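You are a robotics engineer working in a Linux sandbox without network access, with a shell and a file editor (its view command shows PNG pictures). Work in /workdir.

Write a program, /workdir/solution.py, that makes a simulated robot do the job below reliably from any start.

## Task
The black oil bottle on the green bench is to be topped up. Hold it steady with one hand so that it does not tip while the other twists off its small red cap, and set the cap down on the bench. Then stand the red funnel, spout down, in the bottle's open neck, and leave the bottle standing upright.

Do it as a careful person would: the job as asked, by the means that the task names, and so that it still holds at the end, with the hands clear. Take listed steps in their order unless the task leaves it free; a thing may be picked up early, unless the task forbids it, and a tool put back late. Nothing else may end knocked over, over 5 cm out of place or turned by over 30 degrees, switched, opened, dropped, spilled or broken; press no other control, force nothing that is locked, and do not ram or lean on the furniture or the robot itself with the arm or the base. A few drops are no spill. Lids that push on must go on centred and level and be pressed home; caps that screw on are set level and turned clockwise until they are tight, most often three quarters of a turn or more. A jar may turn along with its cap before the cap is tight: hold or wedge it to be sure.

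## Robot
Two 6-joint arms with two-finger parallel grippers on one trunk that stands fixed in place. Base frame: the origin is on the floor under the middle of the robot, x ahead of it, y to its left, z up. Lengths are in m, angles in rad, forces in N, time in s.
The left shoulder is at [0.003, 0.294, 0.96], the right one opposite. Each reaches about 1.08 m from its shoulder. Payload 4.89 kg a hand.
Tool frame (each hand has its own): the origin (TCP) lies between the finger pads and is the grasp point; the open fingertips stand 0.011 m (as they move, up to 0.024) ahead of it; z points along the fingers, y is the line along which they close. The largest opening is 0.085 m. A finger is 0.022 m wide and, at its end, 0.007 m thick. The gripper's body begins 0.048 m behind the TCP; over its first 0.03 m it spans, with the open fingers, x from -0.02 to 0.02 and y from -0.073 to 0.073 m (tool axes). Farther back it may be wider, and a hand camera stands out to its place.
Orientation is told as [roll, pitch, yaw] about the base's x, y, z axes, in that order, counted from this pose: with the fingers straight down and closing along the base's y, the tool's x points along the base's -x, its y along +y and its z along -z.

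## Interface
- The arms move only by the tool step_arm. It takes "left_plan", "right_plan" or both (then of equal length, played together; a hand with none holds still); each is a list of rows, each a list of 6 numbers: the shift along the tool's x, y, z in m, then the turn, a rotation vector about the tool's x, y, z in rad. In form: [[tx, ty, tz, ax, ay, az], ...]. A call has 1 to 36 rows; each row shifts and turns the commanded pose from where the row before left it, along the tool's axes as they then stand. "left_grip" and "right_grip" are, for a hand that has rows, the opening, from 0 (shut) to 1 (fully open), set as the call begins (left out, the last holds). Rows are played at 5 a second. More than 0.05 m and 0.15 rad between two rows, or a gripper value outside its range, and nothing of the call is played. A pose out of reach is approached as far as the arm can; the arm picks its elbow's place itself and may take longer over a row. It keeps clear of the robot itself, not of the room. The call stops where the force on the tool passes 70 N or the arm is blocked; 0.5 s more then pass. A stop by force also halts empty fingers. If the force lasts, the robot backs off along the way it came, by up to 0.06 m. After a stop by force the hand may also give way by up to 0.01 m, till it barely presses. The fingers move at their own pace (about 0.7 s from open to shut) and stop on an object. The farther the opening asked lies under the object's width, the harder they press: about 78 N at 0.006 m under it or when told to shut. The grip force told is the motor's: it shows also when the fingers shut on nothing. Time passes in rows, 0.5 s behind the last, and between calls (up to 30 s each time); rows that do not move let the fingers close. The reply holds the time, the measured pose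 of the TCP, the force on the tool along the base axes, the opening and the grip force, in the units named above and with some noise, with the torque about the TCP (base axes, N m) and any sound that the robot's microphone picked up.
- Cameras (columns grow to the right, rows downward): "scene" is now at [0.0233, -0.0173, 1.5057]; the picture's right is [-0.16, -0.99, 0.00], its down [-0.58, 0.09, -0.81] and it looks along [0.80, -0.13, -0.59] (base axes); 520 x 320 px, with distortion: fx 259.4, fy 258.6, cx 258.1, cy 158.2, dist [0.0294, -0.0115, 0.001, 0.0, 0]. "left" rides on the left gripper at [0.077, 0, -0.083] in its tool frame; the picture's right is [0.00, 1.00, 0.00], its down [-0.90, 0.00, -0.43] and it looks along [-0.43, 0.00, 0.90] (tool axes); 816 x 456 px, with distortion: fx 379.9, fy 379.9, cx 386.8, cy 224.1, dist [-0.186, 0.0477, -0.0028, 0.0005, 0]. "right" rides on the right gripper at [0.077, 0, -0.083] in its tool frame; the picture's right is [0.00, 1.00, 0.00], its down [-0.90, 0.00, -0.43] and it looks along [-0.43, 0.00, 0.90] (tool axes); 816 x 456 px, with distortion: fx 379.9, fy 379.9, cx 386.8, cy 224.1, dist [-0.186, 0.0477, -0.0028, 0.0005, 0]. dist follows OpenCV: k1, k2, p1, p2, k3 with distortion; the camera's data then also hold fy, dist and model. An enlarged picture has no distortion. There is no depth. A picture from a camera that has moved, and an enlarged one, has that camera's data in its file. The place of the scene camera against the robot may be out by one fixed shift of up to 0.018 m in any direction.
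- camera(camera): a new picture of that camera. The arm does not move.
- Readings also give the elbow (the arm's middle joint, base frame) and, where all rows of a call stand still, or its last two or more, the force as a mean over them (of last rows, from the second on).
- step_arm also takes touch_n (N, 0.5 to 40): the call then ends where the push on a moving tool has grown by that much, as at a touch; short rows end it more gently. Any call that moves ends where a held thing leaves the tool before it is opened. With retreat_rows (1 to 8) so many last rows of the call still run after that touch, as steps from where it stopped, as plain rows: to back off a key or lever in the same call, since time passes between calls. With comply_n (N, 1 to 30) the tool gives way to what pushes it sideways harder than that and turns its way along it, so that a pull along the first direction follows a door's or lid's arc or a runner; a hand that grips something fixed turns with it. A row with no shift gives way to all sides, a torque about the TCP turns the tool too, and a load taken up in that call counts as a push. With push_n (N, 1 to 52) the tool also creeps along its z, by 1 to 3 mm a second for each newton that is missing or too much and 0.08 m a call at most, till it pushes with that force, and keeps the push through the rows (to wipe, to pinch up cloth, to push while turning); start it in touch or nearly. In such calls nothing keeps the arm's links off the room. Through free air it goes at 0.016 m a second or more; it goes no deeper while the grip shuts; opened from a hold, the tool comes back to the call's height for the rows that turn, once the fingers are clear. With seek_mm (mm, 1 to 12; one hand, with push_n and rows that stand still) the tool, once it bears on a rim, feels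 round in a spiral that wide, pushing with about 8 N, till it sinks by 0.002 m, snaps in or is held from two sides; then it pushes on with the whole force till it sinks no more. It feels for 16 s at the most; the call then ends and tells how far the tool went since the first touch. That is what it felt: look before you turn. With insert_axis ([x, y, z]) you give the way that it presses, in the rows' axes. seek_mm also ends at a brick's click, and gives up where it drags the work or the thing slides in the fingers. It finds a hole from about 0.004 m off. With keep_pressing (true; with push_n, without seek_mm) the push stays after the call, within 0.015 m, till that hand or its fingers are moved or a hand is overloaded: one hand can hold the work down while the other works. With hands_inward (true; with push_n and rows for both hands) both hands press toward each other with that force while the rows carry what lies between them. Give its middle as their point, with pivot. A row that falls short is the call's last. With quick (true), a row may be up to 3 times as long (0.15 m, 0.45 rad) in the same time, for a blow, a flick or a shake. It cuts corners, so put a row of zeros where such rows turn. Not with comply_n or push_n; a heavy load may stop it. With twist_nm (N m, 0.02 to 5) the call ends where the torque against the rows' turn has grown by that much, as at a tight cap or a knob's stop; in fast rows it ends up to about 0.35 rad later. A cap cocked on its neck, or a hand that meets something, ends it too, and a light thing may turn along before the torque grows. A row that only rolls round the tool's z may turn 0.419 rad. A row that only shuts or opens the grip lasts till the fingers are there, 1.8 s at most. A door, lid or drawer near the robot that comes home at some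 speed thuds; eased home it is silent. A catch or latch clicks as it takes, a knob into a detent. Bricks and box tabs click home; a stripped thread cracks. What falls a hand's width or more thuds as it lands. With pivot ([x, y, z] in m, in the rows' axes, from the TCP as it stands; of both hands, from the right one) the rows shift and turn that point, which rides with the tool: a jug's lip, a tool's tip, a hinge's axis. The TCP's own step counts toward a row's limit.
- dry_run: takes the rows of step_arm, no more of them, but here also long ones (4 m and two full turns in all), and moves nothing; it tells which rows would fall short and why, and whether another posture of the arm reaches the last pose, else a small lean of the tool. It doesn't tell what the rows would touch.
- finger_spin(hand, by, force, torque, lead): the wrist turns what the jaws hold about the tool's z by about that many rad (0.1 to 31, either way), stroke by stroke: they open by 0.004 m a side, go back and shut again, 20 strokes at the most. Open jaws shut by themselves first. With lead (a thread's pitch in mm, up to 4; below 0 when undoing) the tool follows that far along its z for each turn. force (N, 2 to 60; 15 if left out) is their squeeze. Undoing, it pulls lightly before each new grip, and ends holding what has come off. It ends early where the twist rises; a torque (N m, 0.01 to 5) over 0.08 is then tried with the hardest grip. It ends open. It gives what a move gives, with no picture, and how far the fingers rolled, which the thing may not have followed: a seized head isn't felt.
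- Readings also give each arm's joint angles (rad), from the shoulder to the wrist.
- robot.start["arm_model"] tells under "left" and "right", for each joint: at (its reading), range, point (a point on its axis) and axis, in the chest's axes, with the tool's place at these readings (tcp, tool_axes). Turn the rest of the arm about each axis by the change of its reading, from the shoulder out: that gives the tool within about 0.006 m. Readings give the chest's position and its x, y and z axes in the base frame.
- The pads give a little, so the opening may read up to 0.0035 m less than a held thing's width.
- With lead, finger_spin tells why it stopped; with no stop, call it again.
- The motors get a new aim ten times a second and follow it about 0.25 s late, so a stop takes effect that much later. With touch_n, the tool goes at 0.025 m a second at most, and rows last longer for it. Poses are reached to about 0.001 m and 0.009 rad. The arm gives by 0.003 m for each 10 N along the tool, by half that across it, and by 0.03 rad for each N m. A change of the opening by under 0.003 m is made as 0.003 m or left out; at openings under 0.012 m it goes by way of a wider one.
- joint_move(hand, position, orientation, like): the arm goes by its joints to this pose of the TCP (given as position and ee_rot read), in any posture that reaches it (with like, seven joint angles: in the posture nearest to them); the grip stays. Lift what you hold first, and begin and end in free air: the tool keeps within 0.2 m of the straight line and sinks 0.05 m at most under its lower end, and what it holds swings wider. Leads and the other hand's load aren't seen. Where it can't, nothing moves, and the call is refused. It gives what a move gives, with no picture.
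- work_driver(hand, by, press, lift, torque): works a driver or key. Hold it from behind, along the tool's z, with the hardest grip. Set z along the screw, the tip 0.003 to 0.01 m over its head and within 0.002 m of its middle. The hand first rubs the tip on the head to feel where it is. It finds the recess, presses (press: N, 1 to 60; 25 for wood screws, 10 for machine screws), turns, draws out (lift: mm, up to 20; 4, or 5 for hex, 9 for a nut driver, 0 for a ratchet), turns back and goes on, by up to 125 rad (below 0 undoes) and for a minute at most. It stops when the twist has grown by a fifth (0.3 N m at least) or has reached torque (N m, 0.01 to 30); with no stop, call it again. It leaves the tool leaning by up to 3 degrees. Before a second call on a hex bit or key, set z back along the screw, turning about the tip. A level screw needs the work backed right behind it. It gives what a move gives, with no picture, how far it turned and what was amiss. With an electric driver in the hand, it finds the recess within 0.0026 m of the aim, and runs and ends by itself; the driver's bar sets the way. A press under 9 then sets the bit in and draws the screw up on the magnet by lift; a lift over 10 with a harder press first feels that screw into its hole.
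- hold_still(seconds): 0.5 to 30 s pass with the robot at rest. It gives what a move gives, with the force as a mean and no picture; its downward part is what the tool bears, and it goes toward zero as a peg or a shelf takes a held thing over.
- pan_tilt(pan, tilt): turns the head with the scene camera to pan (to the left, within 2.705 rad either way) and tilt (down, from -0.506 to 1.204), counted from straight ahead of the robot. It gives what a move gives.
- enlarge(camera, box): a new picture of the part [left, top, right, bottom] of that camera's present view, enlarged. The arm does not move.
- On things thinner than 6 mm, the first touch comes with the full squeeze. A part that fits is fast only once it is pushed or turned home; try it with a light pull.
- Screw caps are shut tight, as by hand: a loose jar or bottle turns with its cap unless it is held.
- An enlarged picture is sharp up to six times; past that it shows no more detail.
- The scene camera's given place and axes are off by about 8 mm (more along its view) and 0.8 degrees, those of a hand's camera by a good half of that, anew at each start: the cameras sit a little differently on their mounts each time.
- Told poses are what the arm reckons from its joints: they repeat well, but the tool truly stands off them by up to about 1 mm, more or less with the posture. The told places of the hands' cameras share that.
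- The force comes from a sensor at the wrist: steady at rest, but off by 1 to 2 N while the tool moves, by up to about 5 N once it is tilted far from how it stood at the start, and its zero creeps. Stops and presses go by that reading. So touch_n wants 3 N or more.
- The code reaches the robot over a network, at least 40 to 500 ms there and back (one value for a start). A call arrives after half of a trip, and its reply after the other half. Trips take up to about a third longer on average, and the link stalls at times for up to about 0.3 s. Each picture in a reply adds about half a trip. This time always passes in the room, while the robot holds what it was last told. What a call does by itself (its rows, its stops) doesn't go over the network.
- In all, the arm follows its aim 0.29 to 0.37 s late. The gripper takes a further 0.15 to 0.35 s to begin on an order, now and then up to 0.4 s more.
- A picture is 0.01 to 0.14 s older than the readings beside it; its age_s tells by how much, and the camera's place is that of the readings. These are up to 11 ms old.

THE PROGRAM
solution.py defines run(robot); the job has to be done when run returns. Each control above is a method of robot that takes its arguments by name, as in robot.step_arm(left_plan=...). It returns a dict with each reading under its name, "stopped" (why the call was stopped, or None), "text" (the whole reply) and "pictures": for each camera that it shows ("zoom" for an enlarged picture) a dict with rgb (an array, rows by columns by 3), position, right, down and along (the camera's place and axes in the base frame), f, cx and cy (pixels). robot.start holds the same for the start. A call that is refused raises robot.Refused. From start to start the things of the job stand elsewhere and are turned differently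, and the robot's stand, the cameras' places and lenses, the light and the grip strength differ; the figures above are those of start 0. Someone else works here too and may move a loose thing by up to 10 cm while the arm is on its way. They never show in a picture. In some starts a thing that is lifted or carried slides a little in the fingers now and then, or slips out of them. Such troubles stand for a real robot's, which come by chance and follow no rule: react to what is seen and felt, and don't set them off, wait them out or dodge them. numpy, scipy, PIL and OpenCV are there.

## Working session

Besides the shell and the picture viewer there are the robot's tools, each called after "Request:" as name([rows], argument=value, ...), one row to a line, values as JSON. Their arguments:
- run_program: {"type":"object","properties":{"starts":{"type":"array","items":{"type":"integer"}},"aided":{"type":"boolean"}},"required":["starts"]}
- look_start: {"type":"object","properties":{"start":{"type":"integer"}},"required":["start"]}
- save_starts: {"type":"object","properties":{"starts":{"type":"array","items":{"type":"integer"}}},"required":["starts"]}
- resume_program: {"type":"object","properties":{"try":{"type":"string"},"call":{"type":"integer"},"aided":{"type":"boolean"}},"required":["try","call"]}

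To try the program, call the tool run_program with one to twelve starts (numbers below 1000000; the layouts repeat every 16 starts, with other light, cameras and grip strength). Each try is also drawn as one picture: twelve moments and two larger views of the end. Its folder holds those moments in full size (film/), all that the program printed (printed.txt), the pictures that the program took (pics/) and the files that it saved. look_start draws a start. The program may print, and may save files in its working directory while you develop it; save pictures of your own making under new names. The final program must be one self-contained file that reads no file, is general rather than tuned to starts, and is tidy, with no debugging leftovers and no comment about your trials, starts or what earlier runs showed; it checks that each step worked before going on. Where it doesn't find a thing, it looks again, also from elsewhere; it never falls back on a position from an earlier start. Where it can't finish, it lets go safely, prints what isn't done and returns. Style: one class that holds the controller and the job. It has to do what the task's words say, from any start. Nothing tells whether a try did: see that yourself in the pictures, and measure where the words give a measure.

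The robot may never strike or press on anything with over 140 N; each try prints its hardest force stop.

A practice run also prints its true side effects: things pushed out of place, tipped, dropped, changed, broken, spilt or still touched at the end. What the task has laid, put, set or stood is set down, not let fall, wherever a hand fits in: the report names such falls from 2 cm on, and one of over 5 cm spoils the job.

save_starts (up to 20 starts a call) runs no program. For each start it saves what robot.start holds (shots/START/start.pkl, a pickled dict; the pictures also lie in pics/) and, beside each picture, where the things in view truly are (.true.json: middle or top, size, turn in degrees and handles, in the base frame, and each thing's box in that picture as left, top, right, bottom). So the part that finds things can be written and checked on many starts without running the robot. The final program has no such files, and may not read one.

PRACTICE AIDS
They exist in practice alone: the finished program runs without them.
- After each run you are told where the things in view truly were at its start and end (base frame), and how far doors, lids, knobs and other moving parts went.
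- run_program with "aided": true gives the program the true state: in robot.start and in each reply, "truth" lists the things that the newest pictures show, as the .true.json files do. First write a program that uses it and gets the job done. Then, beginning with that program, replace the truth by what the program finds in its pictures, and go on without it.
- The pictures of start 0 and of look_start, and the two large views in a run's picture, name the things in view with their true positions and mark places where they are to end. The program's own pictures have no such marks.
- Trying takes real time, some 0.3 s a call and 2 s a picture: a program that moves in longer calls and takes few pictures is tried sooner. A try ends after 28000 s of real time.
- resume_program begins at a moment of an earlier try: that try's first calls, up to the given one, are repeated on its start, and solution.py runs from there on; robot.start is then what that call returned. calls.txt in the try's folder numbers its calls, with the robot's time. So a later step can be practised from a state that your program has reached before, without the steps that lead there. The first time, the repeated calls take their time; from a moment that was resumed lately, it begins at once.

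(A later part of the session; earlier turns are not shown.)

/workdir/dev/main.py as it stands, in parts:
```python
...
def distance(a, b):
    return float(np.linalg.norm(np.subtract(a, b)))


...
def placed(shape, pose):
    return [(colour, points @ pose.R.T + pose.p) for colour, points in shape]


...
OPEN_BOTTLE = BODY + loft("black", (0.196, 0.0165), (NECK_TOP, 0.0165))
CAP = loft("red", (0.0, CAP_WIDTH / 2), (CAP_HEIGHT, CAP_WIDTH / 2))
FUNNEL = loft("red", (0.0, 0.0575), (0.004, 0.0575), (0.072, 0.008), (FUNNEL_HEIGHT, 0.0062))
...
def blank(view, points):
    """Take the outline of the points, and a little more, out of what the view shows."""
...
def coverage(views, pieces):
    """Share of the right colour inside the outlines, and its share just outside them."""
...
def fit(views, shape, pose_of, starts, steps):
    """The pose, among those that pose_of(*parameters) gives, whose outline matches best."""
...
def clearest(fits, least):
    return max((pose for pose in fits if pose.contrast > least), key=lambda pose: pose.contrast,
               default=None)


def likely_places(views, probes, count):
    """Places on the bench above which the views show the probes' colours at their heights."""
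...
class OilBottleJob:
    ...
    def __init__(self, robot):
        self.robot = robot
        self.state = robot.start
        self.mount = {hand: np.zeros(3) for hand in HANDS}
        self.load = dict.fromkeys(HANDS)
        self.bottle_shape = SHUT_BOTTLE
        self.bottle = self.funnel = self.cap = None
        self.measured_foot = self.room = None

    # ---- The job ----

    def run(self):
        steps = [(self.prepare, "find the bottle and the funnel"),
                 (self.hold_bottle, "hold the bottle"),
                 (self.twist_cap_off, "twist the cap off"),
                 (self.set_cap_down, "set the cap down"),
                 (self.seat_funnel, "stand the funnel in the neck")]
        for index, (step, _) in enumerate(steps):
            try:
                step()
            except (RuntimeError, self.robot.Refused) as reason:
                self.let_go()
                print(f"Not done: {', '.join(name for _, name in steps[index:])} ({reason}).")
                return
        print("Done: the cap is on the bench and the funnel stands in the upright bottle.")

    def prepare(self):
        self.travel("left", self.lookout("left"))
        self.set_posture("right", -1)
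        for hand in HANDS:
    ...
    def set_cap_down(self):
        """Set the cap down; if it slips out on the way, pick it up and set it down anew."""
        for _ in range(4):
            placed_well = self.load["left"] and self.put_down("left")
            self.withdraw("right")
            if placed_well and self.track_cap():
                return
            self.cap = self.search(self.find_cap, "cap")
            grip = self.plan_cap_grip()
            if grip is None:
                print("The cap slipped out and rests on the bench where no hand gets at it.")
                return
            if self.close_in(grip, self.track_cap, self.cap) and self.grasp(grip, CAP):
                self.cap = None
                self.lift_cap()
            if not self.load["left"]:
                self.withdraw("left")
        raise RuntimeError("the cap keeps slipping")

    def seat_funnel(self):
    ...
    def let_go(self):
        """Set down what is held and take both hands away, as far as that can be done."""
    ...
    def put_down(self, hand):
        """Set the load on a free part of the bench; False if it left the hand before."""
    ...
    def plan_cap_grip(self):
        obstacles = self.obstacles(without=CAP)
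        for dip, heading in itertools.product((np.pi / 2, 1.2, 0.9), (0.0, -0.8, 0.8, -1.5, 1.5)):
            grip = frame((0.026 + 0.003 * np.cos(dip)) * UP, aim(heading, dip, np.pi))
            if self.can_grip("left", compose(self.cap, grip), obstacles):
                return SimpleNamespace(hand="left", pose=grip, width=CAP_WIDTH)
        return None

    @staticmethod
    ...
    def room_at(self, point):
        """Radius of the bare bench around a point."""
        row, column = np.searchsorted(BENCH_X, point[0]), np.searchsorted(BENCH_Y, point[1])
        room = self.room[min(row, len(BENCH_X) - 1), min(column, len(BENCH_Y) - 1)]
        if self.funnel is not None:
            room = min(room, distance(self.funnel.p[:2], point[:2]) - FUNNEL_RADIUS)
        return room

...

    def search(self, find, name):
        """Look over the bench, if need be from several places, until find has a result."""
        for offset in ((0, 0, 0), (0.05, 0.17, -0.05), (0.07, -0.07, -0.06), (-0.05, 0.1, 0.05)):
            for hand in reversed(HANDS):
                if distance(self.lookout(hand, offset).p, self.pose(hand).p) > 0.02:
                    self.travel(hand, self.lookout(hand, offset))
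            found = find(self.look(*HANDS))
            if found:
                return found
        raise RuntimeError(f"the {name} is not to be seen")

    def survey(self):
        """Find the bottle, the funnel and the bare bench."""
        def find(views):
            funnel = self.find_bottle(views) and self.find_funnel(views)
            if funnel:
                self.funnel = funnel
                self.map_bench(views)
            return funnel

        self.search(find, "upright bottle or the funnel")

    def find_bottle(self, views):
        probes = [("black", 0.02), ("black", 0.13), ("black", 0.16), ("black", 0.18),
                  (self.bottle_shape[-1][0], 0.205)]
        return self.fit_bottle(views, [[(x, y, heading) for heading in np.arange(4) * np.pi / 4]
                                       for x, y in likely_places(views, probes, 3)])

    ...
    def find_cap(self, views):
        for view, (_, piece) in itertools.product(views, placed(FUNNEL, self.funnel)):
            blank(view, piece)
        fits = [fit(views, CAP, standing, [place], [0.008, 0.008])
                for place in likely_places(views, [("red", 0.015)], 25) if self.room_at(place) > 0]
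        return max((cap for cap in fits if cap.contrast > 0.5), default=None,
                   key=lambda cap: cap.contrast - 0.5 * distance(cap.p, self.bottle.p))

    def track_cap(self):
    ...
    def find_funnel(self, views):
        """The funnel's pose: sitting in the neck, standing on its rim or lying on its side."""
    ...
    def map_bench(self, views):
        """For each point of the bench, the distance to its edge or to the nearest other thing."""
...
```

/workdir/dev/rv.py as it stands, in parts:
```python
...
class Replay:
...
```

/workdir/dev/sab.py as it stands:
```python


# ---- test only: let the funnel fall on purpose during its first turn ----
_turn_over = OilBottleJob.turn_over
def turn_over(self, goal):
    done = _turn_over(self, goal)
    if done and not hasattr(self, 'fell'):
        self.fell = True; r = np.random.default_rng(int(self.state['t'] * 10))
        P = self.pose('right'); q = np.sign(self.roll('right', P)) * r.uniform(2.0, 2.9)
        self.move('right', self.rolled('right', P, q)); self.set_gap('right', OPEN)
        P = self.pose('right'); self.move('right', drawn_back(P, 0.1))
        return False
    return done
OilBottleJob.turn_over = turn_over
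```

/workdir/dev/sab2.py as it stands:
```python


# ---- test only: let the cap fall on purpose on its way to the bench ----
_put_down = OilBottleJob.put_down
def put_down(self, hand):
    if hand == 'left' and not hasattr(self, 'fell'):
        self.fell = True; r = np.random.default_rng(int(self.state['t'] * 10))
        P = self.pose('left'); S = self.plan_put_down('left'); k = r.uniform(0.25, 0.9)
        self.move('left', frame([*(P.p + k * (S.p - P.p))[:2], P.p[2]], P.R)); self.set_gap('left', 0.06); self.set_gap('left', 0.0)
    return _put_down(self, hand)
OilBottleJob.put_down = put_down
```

View /workdir/runs/032_start13/film.png

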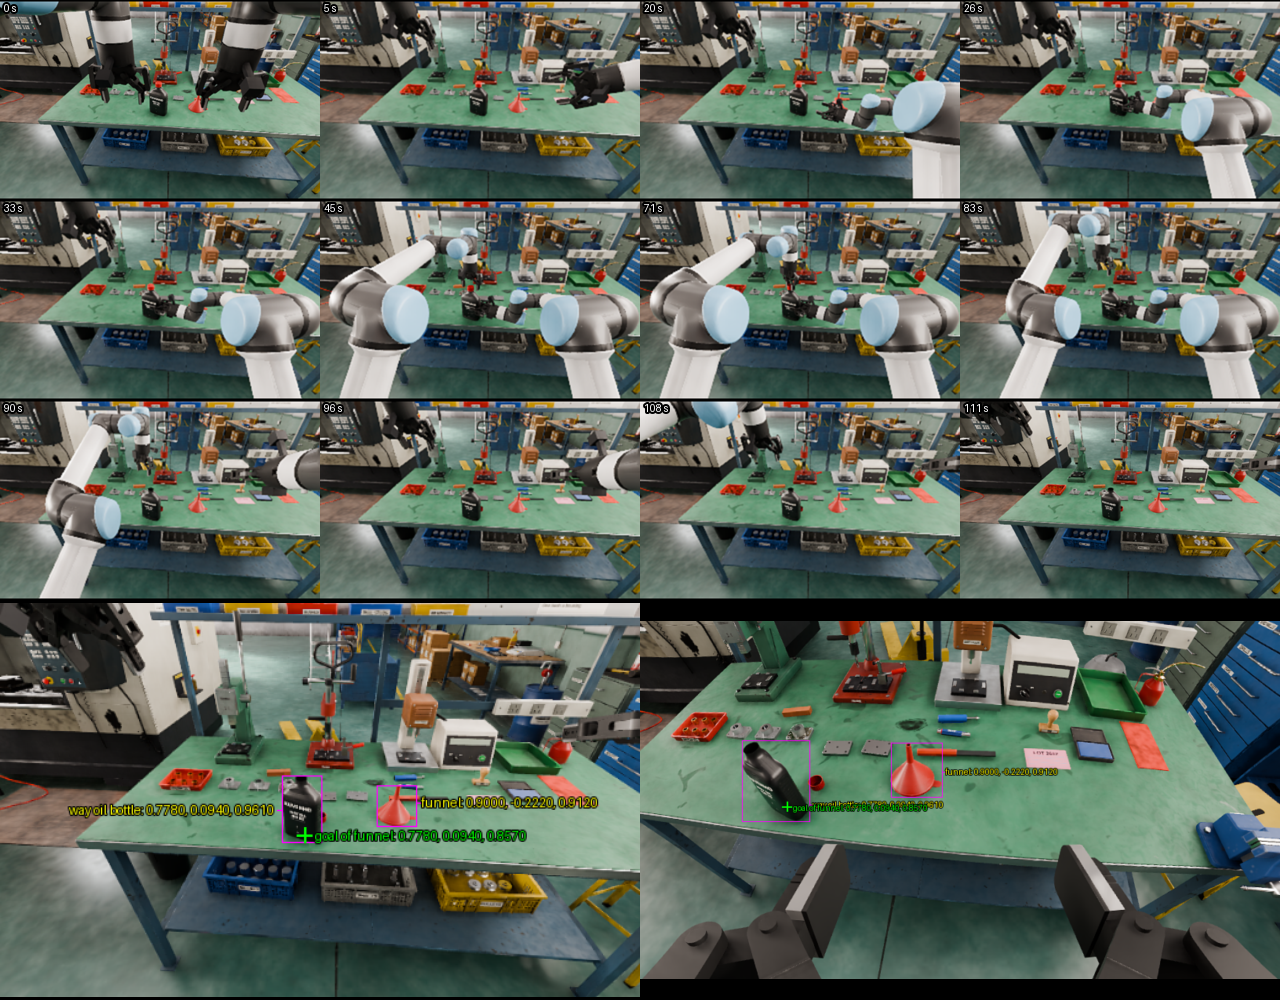

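```bash
cd /workdir; cat dev/rv.py; cat > dev/t10.py <<'EOF'
import sys; sys.path.insert(0,'dev')
from rv import *
import main
for run,calls in (('runs/032_start13',(52,58,64,70)),('runs/032_start1',(46,52)),('runs/032_start10',(69,))):
    J=Replay(run); first=[k['call'] for k in J.kept][2:4]
    vs=[J.view(c) for c in first]; J.find_bottle(vs); J.funnel=J.find_funnel(vs); J.map_bench(vs); J.bottle_shape=OPEN_BOTTLE
    for c in calls:
        vs=[J.view(c-1),J.view(c)]; J.find_bottle(vs)
        for view,(_,piece) in itertools.product(vs,placed(FUNNEL,J.funnel)+placed(OPEN_BOTTLE,J.bottle)): blank(view,piece)
        out=[]
        for place in likely_places(vs,[('red',.015)],25):
            f=fit(vs,CAP,standing,[place],[.008,.008])
            if f.contrast>.3: out.append(f"{f.p[:2].round(3)} c{f.contrast:.2f} room{J.room_at(place):.3f} each {[np.round(coverage([v],placed(CAP,f)),2).tolist() for v in vs]}")
        print(run,c,*out,sep='\n   ')
EOF
python3 dev/t10.py
```

```text
# replay helpers: rebuild views from runs/NNN/views.pkl and draw outlines
import sys,pickle; sys.path.insert(0,'dev')
from main import *
np.set_printoptions(precision=3,suppress=True,linewidth=170)
class Fake:
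    start={}
class Replay:
    def __init__(s,run):
        d=pickle.load(open(f'runs/{run}/views.pkl','rb')); s.kept={k['call']:k for k in d['kept']}
        s.J=OilBottleJob(Fake()); s.J.mount=d['mount']
    def view(s,call):
        k=s.kept[call]; s.J.state=k['state']; s.J.picture=lambda h:s.kept[call]['picture']; s.truth=k['truth']
        return s.J.view(k['hand'])
    def feed(s,*calls):
        # the next looks of the job return these pictures
        s.J.state=s.kept[calls[0]]['state']; by={s.kept[c]['hand']:s.kept[c]['picture'] for c in calls}; s.J.picture=lambda h:by[h]
        s.truth={}
        for c in calls: s.truth.update(s.kept[c]['truth'])
def draw(view,*shapes,ev=None):
    im=np.clip(view.rgb,0,255).astype(np.uint8).copy()
    if ev:
        e=view.evidence[ev]; im=np.dstack([np.clip(e,0,1)*255,np.clip(-e,0,1)*255,(view.seen==0)*120]).astype(np.uint8)
    else: im[view.seen==0]=(im[view.seen==0]*.6+np.array([0,0,100])).astype(np.uint8)
    for i,sh in enumerate(shapes):
        m=np.zeros(view.seen.shape,np.uint8)
        for _,p in sh: fill(m,project(view,p),1)
        cv2.drawContours(im,cv2.findContours(m,cv2.RETR_LIST,cv2.CHAIN_APPROX_NONE)[0],-1,[(255,255,0),(0,255,255),(255,0,255)][i%3],1)
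    return im
def sheet(ims,cols,name,w=640):
    ims=[cv2.resize(i,(w,int(w*i.shape[0]/i.shape[1])),interpolation=cv2.INTER_AREA) for i in ims]
    h=max(i.shape[0] for i in ims); ims=[np.pad(i,((0,h-i.shape[0]),(0,0),(0,0))) for i in ims]
    while len(ims)%cols: ims.append(ims[0]*0)
    cv2.imwrite(name,np.vstack([np.hstack(ims[i:i+cols]) for i in range(0,len(ims),cols)])[...,::-1])Traceback (most recent call last):
  File "/workdir/dev/t10.py", line 5, in <module>
    J=Replay(run); first=[k['call'] for k in J.kept][2:4]
  File "/workdir/dev/rv.py", line 9, in __init__
    d=pickle.load(open(f'runs/{run}/views.pkl','rb')); s.kept={k['call']:k for k in d['kept']}
                  ~~~~^^^^^^^^^^^^^^^^^^^^^^^^^^^^^^
FileNotFoundError: [Errno 2] No such file or directory: 'runs/runs/032_start13/views.pkl'
```

```bash
cd /workdir; cat > dev/t10.py <<'EOF'
import sys; sys.path.insert(0,'dev')
from rv import *
for run,calls in (('032_start13',(52,58,64,70)),('032_start1',(46,52)),('032_start10',(69,))):
    R=Replay(run); J=R.J; first=list(R.kept)[2:4]
    vs=[R.view(c) for c in first]; J.find_bottle(vs); J.funnel=J.find_funnel(vs); J.map_bench(vs); J.bottle_shape=OPEN_BOTTLE
    for c in calls:
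        vs=[R.view(c-1),R.view(c)]; J.find_bottle(vs)
        for view,(_,piece) in itertools.product(vs,placed(FUNNEL,J.funnel)+placed(OPEN_BOTTLE,J.bottle)): blank(view,piece)
        out=[]
        for place in likely_places(vs,[('red',.015)],25):
            f=fit(vs,CAP,standing,[place],[.008,.008])
            if f.contrast>.3: out.append(f"{f.p[:2].round(3)} c{f.contrast:.2f} room{J.room_at(place):.3f} each {[np.round(coverage([v],placed(CAP,f)),2).tolist() for v in vs]}")
        print(run,c,*out,sep='\n   ')
EOF
python3 dev/t10.py
```

```text
032_start13
   52
   [ 1.251 -0.043] c0.54 room0.000 each [[0.92, 0.39], [0.94, 0.39]]
   [1.257 0.098] c0.65 room0.000 each [[0.99, 0.34], [0.98, 0.34]]
   [1.026 0.544] c0.34 room0.000 each [[0.88, 0.59], [0.9, 0.52]]
   [1.027 0.661] c0.59 room0.000 each [[0.96, 0.28], [0.88, 0.39]]
   [ 0.988 -0.247] c0.37 room0.010 each [[0.53, 0.09], [0.43, 0.12]]
   [ 1.252 -0.059] c0.61 room0.000 each [[0.91, 0.33], [0.95, 0.32]]
   [0.859 0.043] c0.81 room0.055 each [[0.0, 0.0], [0.81, 0.0]]
   [ 0.991 -0.261] c0.34 room0.000 each [[0.53, 0.11], [0.44, 0.16]]
   [1.254 0.096] c0.63 room0.000 each [[0.99, 0.34], [0.97, 0.35]]
   [1.254 0.096] c0.63 room0.000 each [[0.99, 0.34], [0.97, 0.36]]
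032_start13
   58
   [1.254 0.096] c0.62 room0.000 each [[0.99, 0.39], [0.95, 0.3]]
   [ 0.992 -0.291] c0.34 room0.000 each [[0.48, 0.1], [0.45, 0.14]]
   [1.255 0.095] c0.62 room0.000 each [[1.0, 0.4], [0.96, 0.32]]
   [0.858 0.041] c0.82 room0.049 each [[0.0, 0.0], [0.82, 0.0]]
   [ 1.259 -0.057] c0.62 room0.000 each [[0.0, 0.0], [0.99, 0.37]]
   [1.257 0.094] c0.61 room0.000 each [[0.99, 0.41], [0.97, 0.33]]
032_start13
   64
   [1.026 0.542] c0.33 room0.000 each [[0.89, 0.58], [0.9, 0.55]]
   [ 1.25  -0.059] c0.60 room0.000 each [[0.95, 0.35], [0.93, 0.32]]
   [1.253 0.098] c0.63 room0.000 each [[0.99, 0.33], [0.97, 0.38]]
   [1.029 0.664] c0.59 room0.000 each [[0.95, 0.29], [0.91, 0.39]]
   [1.029 0.664] c0.61 room0.000 each [[0.95, 0.28], [0.92, 0.38]]
   [1.028 0.663] c0.61 room0.000 each [[0.95, 0.28], [0.91, 0.37]]
   [ 1.251 -0.001] c0.63 room0.000 each [[0.95, 0.3], [0.94, 0.33]]
   [ 0.99  -0.266] c0.36 room0.005 each [[0.52, 0.13], [0.45, 0.11]]
   [0.857 0.042] c0.85 room0.062 each [[0.0, 0.0], [0.85, 0.0]]
   [1.258 0.1  ] c0.63 room0.000 each [[0.99, 0.34], [0.98, 0.37]]
032_start13
   70
   [1.256 0.097] c0.66 room0.000 each [[1.0, 0.35], [0.96, 0.29]]
   [ 1.255 -0.06 ] c0.60 room0.000 each [[0.88, 0.3], [0.95, 0.32]]
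   [1.252 0.001] c0.63 room0.000 each [[0.94, 0.29], [0.91, 0.31]]
   [1.027 0.659] c0.57 room0.000 each [[0.94, 0.31], [0.89, 0.37]]
   [1.03  0.661] c0.57 room0.000 each [[0.93, 0.32], [0.91, 0.37]]
   [ 0.988 -0.248] c0.36 room0.015 each [[0.5, 0.07], [0.44, 0.14]]
   [0.858 0.041] c0.78 room0.055 each [[0.0, 0.0], [0.78, 0.0]]
   [ 0.988 -0.249] c0.35 room0.005 each [[0.5, 0.09], [0.43, 0.14]]
   [1.26  0.098] c0.66 room0.000 each [[0.99, 0.35], [0.98, 0.29]]
032_start1
   46
   [1.254 0.138] c0.54 room0.000 each [[0.93, 0.43], [0.96, 0.38]]
   [1.251 0.054] c0.64 room0.000 each [[0.89, 0.26], [0.92, 0.28]]
   [1.031 0.722] c0.67 room0.000 each [[0.96, 0.3], [0.95, 0.28]]
   [ 1.253 -0.01 ] c0.69 room0.000 each [[0.92, 0.19], [0.96, 0.31]]
   [ 0.997 -0.232] c0.32 room0.005 each [[0.46, 0.08], [0.41, 0.14]]
   [ 0.995 -0.194] c0.34 room0.005 each [[0.46, 0.11], [0.44, 0.11]]
   [1.257 0.156] c0.70 room0.000 each [[0.97, 0.29], [0.97, 0.25]]
   [ 1.007 -0.491] c0.30 room0.000 each [[0.3, 0.1], [0.57, 0.18]]
   [1.029 0.598] c0.38 room0.014 each [[0.91, 0.54], [0.9, 0.5]]
032_start1
   52
   [1.077 0.592] c0.32 room0.000 each [[0.92, 0.65], [0.96, 0.6]]
   [1.258 0.154] c0.67 room0.000 each [[0.96, 0.37], [0.97, 0.23]]
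   [ 0.993 -0.192] c0.39 room0.005 each [[0.48, 0.08], [0.46, 0.09]]
   [ 0.994 -0.228] c0.35 room0.005 each [[0.48, 0.07], [0.43, 0.15]]
   [1.255 0.155] c0.67 room0.000 each [[0.98, 0.36], [0.95, 0.22]]
   [1.028 0.719] c0.66 room0.000 each [[0.96, 0.3], [0.0, 0.0]]
   [ 1.26 -0.01] c0.64 room0.000 each [[0.0, 0.0], [0.95, 0.35]]
   [ 1.258 -0.009] c0.65 room0.005 each [[0.0, 0.0], [0.95, 0.36]]
   [1.259 0.154] c0.67 room0.000 each [[0.96, 0.37], [0.97, 0.23]]
032_start10
   69
   [1.257 0.028] c0.58 room0.000 each [[0.9, 0.3], [0.89, 0.32]]
   [1.255 0.13 ] c0.52 room0.000 each [[0.91, 0.36], [0.89, 0.4]]
   [0.784 0.17 ] c0.86 room0.094 each [[0.9, 0.0], [0.83, 0.0]]
   [1.022 0.716] c0.56 room0.000 each [[0.9, 0.31], [0.85, 0.31]]
   [1.099 0.592] c0.34 room0.000 each [[0.83, 0.61], [0.93, 0.47]]
   [ 1.259 -0.01 ] c0.67 room0.000 each [[0.91, 0.2], [0.93, 0.3]]
   [ 1.002 -0.188] c0.36 room0.000 each [[0.46, 0.06], [0.41, 0.07]]
   [1.257 0.158] c0.65 room0.000 each [[0.93, 0.31], [0.95, 0.28]]
   [ 1.007 -0.24 ] c0.34 room0.000 each [[0.47, 0.07], [0.4, 0.11]]
```

```bash
cd /workdir; python3 - <<'EOF'
s=open('dev/main.py').read()
def rep(old,new):
    global s
    assert s.count(old)==1,old; s=s.replace(old,new)
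rep('''        self.measured_foot = self.room = None
''','''        self.measured_foot = self.room = None
        self.undone = []
''')
rep('''                self.let_go()
                print(f"Not done: {', '.join(name for _, name in steps[index:])} ({reason}).")
                return
        print("Done: the cap is on the bench and the funnel stands in the upright bottle.")
''','''                self.let_go()
                self.undone.append(f"{', '.join(name for _, name in steps[index:])} ({reason})")
                break
        if self.undone:
            print(f"Not done: {'; '.join(self.undone)}.")
        else:
            print("Done: the cap is on the bench and the funnel stands in the upright bottle.")
''')
rep('''            self.cap = self.search(self.find_cap, "cap")
            grip = self.plan_cap_grip()
            if grip is None:
                print("The cap slipped out and rests on the bench where no hand gets at it.")
                return
''','''            self.cap = self.search(self.find_cap)
            grip = self.cap and self.plan_cap_grip()
            if not grip:
                break
''')
rep('''        raise RuntimeError("the cap keeps slipping")
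''','''        if not (self.load["left"] and self.put_down("left")):
            self.undone.append("set the cap down (it slipped out and could not be taken again)")
''')
rep('''    def search(self, find, name):
        """Look over the bench, if need be from several places, until find has a result."""''','''    def search(self, find):
        """Look over the bench, if need be from several places; None if find has no result."""''')
rep('''        raise RuntimeError(f"the {name} is not to be seen")
''','''        return None
''')
rep('''        self.search(find, "upright bottle or the funnel")
''','''        if not self.search(find):
            raise RuntimeError("the upright bottle or the funnel is not to be seen")
''')
rep('''        for view, (_, piece) in itertools.product(views, placed(FUNNEL, self.funnel)):
            blank(view, piece)
        fits = [fit(views, CAP, standing, [place], [0.008, 0.008])
                for place in likely_places(views, [("red", 0.015)], 25) if self.room_at(place) > 0]
        return max((cap for cap in fits if cap.contrast > 0.5), default=None,
                   key=lambda cap: cap.contrast - 0.5 * distance(cap.p, self.bottle.p))
''','''        """A lone red spot of the cap's size on a part of the bench that was bare before."""
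        others = placed(FUNNEL, self.funnel) + placed(OPEN_BOTTLE, self.bottle)
        for view, (_, piece) in itertools.product(views, others):
            blank(view, piece)
        fits = [fit(views, CAP, standing, [place], [0.008, 0.008])
                for place in likely_places(views, [("red", 0.015)], 25) if self.room_at(place) > 0]
        return clearest([cap for cap in fits if cap.cover - cap.contrast < 0.12], 0.5)
''')
open('dev/main.py','w').write(s)
EOF
python3 dev/fake.py 300 312 cap drop | cut -c1-250 | tail -4; cat dev/main.py dev/wrap.py > solution.py
```

```text
304 E 0.75 b [0.936 0.142] 46 f [ 0.859 -0.094] | Not done: set the cap down (it slipped out and could not be taken again). | ['cap dropped at [0.902 0.246] [0. 0. 1.]'] b [0.826 0.222]
310 E 0.65 b [0.844 0.248] 66 f [ 0.764 -0.236] | Not done: set the cap down (it slipped out and could not be taken again). | ['cap dropped at [0.868 0.171] [0. 0. 1.]'] b [0.824 0.228]
311 E 0.7 b [0.839 0.237] 72 f [ 0.798 -0.093] | Not done: set the cap down (it slipped out and could not be taken again). | ['cap dropped at [0.86  0.303] [0. 0. 1.]'] b [0.819 0.237]
Counter({'Done: the cap is on the bench and the funnel stands in the upright bottle.': 8, 'Not done: set the cap down (it slipped out and could not be taken again).': 4}) [172.9 185.8 193.2]
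```

Request:
run_program(starts=[100,101,102,103,104,105,106,107,108,109,110,111])

```text
start 100: the program ran to its end; ended at 172 s after 110 calls; force stops 0; side effects: none; picture: runs/033_start100/film.png
truly, at the start (base frame, m): way oil bottle middle [0.808, 0.342, 0.961], turned -85.0 degrees; funnel middle [0.739, -0.12, 0.912], turned -122.0 degrees
truly, at the end (base frame, m): way oil bottle middle [0.73, 0.341, 0.961], turned -99.0 degrees; funnel middle [0.72, 0.337, 1.078], turned -155.0 degrees
Done: the cap is on the bench and the funnel stands in the upright bottle.

start 101: the program ran to its end; ended at 172 s after 110 calls; force stops 0; side effects: none; picture: runs/033_start101/film.png
truly, at the start (base frame, m): way oil bottle middle [0.857, 0.298, 0.961], turned 127.0 degrees; funnel middle [0.792, -0.041, 0.912], turned 98.0 degrees
truly, at the end (base frame, m): way oil bottle middle [0.77, 0.3, 0.961], turned 73.0 degrees; funnel middle [0.779, 0.299, 1.077], turned -7.0 degrees
Done: the cap is on the bench and the funnel stands in the upright bottle.

start 102: the program ran to its end; ended at 160 s after 88 calls; force stops 0; side effects: none; picture: runs/033_start102/film.png
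truly, at the start (base frame, m): way oil bottle middle [0.771, 0.233, 0.961], turned 15.0 degrees; funnel middle [0.831, -0.177, 0.912], turned -128.0 degrees
truly, at the end (base frame, m): way oil bottle middle [0.779, 0.225, 0.961], turned 3.0 degrees; funnel middle [0.771, 0.22, 1.077], turned -147.0 degrees
Done: the cap is on the bench and the funnel stands in the upright bottle.

start 103: the program ran to its end; ended at 212 s after 155 calls; force stops 0; side effects: none; picture: runs/033_start103/film.png
truly, at the start (base frame, m): way oil bottle middle [0.879, 0.368, 0.961], turned 21.0 degrees; funnel middle [0.824, -0.22, 0.912], turned 157.0 degrees
truly, at the end (base frame, m): way oil bottle middle [0.791, 0.265, 0.961], turned 18.0 degrees; funnel middle [0.794, 0.256, 1.077], turned -70.0 degrees
Done: the cap is on the bench and the funnel stands in the upright bottle.

start 104: the program ran to its end; ended at 169 s after 93 calls; force stops 0; side effects: none; picture: runs/033_start104/film.png
truly, at the start (base frame, m): way oil bottle middle [0.823, 0.001, 0.961], turned 66.0 degrees; funnel middle [0.883, -0.296, 0.912], turned -167.0 degrees
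truly, at the end (base frame, m): way oil bottle middle [0.819, 0.181, 0.961], turned 71.0 degrees; funnel middle [0.809, 0.183, 1.077], turned 166.0 degrees
Done: the cap is on the bench and the funnel stands in the upright bottle.

start 105: the program ran to its end; ended at 236 s after 142 calls; force stops 0; side effects: none; picture: runs/033_start105/film.png
truly, at the start (base frame, m): way oil bottle middle [0.843, 0.122, 0.961], turned 42.0 degrees; funnel middle [0.899, -0.243, 0.912], turned 127.0 degrees
truly, at the end (base frame, m): way oil bottle middle [0.822, 0.202, 0.961], turned 66.0 degrees; funnel middle [0.813, 0.199, 1.077], turned -168.0 degrees
truly, parts that move: marker power switch turns from 0 (shut) to 90 (open) degrees: 0 at the start, 0 to 0 on the way, 0 at the end
Done: the cap is on the bench and the funnel stands in the upright bottle.

start 106: the program ran to its end; ended at 193 s after 125 calls; force stops 0; side effects: none; picture: runs/033_start106/film.png
truly, at the start (base frame, m): way oil bottle middle [0.789, 0.069, 0.961], turned 106.0 degrees; funnel middle [0.964, -0.041, 0.912], turned 67.0 degrees; lid middle [0.789, 0.069, 1.065], turned 106.0 degrees
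truly, at the end (base frame, m): way oil bottle middle [0.769, 0.07, 0.961], turned 69.0 degrees; funnel middle [0.776, 0.061, 1.079], turned -51.0 degrees
truly, parts that move: tapping fixture toggle clamp turns from 0 (shut) to 85 (open) degrees: 85 at the start, 85 to 85 on the way, 85 at the end; tapping fixture clamp arm turns from 0 (shut) to 85 (open) degrees: 85 at the start, 85 to 85 on the way, 85 at the end; tapping slide slides from 0 (shut) to 63 (open) mm: 0 at the start, 0 to 0 on the way, 0 at the end; tapping crank turns from 0 (shut) to 360 (open) degrees: 0 at the start, 0 to 0 on the way, 0 at the end; marker head slides from 0 (shut) to 95 (open) mm: 0 at the start, 0 to 0 on the way, 0 at the end
Done: the cap is on the bench and the funnel stands in the upright bottle.

start 107: the program ran to its end; ended at 162 s after 106 calls; force stops 0; side effects: none; picture: runs/033_start107/film.png
truly, at the start (base frame, m): way oil bottle middle [0.806, 0.085, 0.961], turned 4.0 degrees; funnel middle [0.794, -0.25, 0.912], turned 97.0 degrees
truly, at the end (base frame, m): way oil bottle middle [0.797, 0.125, 0.961], turned 4.0 degrees; funnel middle [0.806, 0.122, 1.077], turned -26.0 degrees
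Done: the cap is on the bench and the funnel stands in the upright bottle.

start 108: the program ran to its end; ended at 191 s after 126 calls; force stops 0; side effects: none; picture: runs/033_start108/film.png
truly, at the start (base frame, m): way oil bottle middle [0.868, 0.068, 0.961], turned 170.0 degrees; funnel middle [0.822, -0.076, 0.912], turned -52.0 degrees
truly, at the end (base frame, m): way oil bottle middle [0.79, 0.105, 0.961], turned -167.0 degrees; funnel middle [0.782, 0.111, 1.078], turned 144.0 degrees
truly, parts that move: tapping fixture clamp arm turns from 0 (shut) to 85 (open) degrees: 85 at the start, 85 to 85 on the way, 85 at the end; tapping fixture toggle clamp turns from 0 (shut) to 85 (open) degrees: 85 at the start, 85 to 85 on the way, 85 at the end; tapping slide slides from 0 (shut) to 63 (open) mm: 0 at the start, 0 to 0 on the way, 0 at the end
Done: the cap is on the bench and the funnel stands in the upright bottle.

start 109: the program ran to its end; ended at 233 s after 155 calls; force stops 0; side effects: none; picture: runs/033_start109/film.png
truly, at the start (base frame, m): way oil bottle middle [0.829, 0.052, 0.961], turned -113.0 degrees; funnel middle [0.9, -0.222, 0.912], turned -97.0 degrees
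truly, at the end (base frame, m): way oil bottle middle [0.783, 0.088, 0.961], turned -125.0 degrees; funnel middle [0.779, 0.097, 1.077], turned 113.0 degrees
truly, parts that move: tapping fixture toggle clamp turns from 0 (shut) to 85 (open) degrees: 85 at the start, 85 to 85 on the way, 85 at the end; tapping fixture clamp arm turns from 0 (shut) to 85 (open) degrees: 85 at the start, 85 to 85 on the way, 85 at the end; tapping slide slides from 0 (shut) to 63 (open) mm: 0 at the start, 0 to 0 on the way, 0 at the end
Done: the cap is on the bench and the funnel stands in the upright bottle.

start 110: the program ran to its end; ended at 181 s after 122 calls; force stops 0; side effects: none; picture: runs/033_start110/film.png
truly, at the start (base frame, m): way oil bottle middle [0.785, 0.316, 0.961], turned 83.0 degrees; funnel middle [0.822, -0.121, 0.912], turned -12.0 degrees; lid middle [0.785, 0.316, 1.065], turned 83.0 degrees
truly, at the end (base frame, m): way oil bottle middle [0.813, 0.23, 0.961], turned 70.0 degrees; funnel middle [0.823, 0.233, 1.078], turned 24.0 degrees
Done: the cap is on the bench and the funnel stands in the upright bottle.

start 111: the program ran to its end; ended at 143 s after 87 calls; force stops 0; side effects: none; picture: runs/033_start111/film.png
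truly, at the start (base frame, m): way oil bottle middle [0.769, 0.306, 0.961], turned -123.0 degrees; funnel middle [0.839, -0.296, 0.912], turned -76.0 degrees; lid middle [0.769, 0.306, 1.065], turned -123.0 degrees
truly, at the end (base frame, m): way oil bottle middle [0.77, 0.305, 0.961], turned -124.0 degrees; funnel middle [0.765, 0.315, 1.079], turned 116.0 degrees
truly, parts that move: marker head slides from 0 (shut) to 95 (open) mm: 0 at the start, 0 to 0 on the way, 0 at the end
Done: the cap is on the bench and the funnel stands in the upright bottle.
```

```bash
cd /workdir; cp dev/main.py dev/main_v3.py
cat > dev/summ.py <<'EOF'
import sys,re,glob
for d in sorted(glob.glob(f'runs/{sys.argv[1]}_*'),key=lambda d:int(d.split('start')[1])):
    L=open(d+'/log.txt').read().splitlines(); T='\n'.join(L)
    def cs(name): 
        v=[float(x) for x in re.findall(name+r' -> \[.*?c=([\d.]+)',T)]; return f"{min(v):.2f}" if v else '-'
    ev=[]
    for l in L:
        n=l.split()[0]
        if 'close_in -> False' in l: ev.append(f'moved@{n}')
        if 'left the tool' in l: ev.append(f'DROP@{n}')
        if 'insert_funnel -> False' in l: ev.append(f'noinsert@{n}')
        if 'spout_is_in_neck -> False' in l: ev.append(f'miss@{n}')
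        if 'RAISED' in l: ev.append(f'RAISED@{n}')
        if 'out of reach' in l: ev.append(f'reach@{n}')
        if 'refuses' in l: ev.append(f'dry@{n}')
        if re.search(r'(find|track)_\w+ -> (None|False)',l): ev.append(l.split()[2]+f'None@{n}')
        if 'carry_bottle -> False' in l: ev.append(f'carryF@{n}')
        if 'grasp -> False' in l: ev.append(f'graspF@{n}')
        if 'finger_spin' in l and 'come off' not in l: ev.append(f'spin@{n}')
        if re.search(r'travel -> False',l): ev.append(f'travelF@{n}')
    cap=re.findall(r'track_cap -> (\[.*?\]) ([\d.]+)',T); drop=re.findall(r'SHORT left by \[.*?([\d.]+) *\] rot',T)
    fin=re.findall(r'find_funnel -> \[.*?\] c=[\d.]+/([\d.]+)',T)
    print(d.split('_')[1],'b',cs('find_bottle'),cs('track_bottle'),'f',cs('track_funnel'),'seat',fin[-1] if fin else '-','cap',cap[-1][1] if cap else '-',drop[-1:],'carry',T.count('carry_bottle ->'),' '.join(ev))
EOF
python3 dev/summ.py 033
```

```text
start100 b 0.66 0.63 f 0.90 seat 0.96 cap 0.96 ['20.6'] carry 1 
start101 b 0.57 0.64 f 0.89 seat 0.97 cap 0.93 ['20.2'] carry 1 
start102 b 0.66 0.69 f 0.78 seat 0.94 cap 0.93 ['20.1'] carry 0 
start103 b 0.71 0.57 f 0.87 seat 0.97 cap 0.93 ['19.9'] carry 1 moved@44 moved@59 moved@74
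start104 b 0.56 0.69 f 0.84 seat 0.93 cap 0.94 ['20.8'] carry 1 
start105 b 0.56 0.73 f 0.88 seat 0.92 cap 0.94 ['24.1'] carry 1 DROP@40 travelF@40 noinsert@92 DROP@94 travelF@94
start106 b 0.57 0.50 f 0.86 seat 0.96 cap 0.94 ['19.5'] carry 1 moved@44
start107 b 0.66 0.72 f 0.94 seat 0.97 cap 0.93 ['20.7'] carry 1 moved@59
start108 b 0.65 0.64 f 0.86 seat 0.96 cap 0.93 ['20.2'] carry 1 moved@44
start109 b 0.68 0.67 f 0.80 seat 0.93 cap 0.85 ['23.8'] carry 1 DROP@40 travelF@40 moved@78 noinsert@103 DROP@107 travelF@107
start110 b 0.50 0.68 f 0.87 seat 0.92 cap 0.94 ['20.7'] carry 1 moved@76
start111 b 0.53 0.64 f 0.77 seat 0.92 cap 0.94 ['20.3'] carry 0 
```

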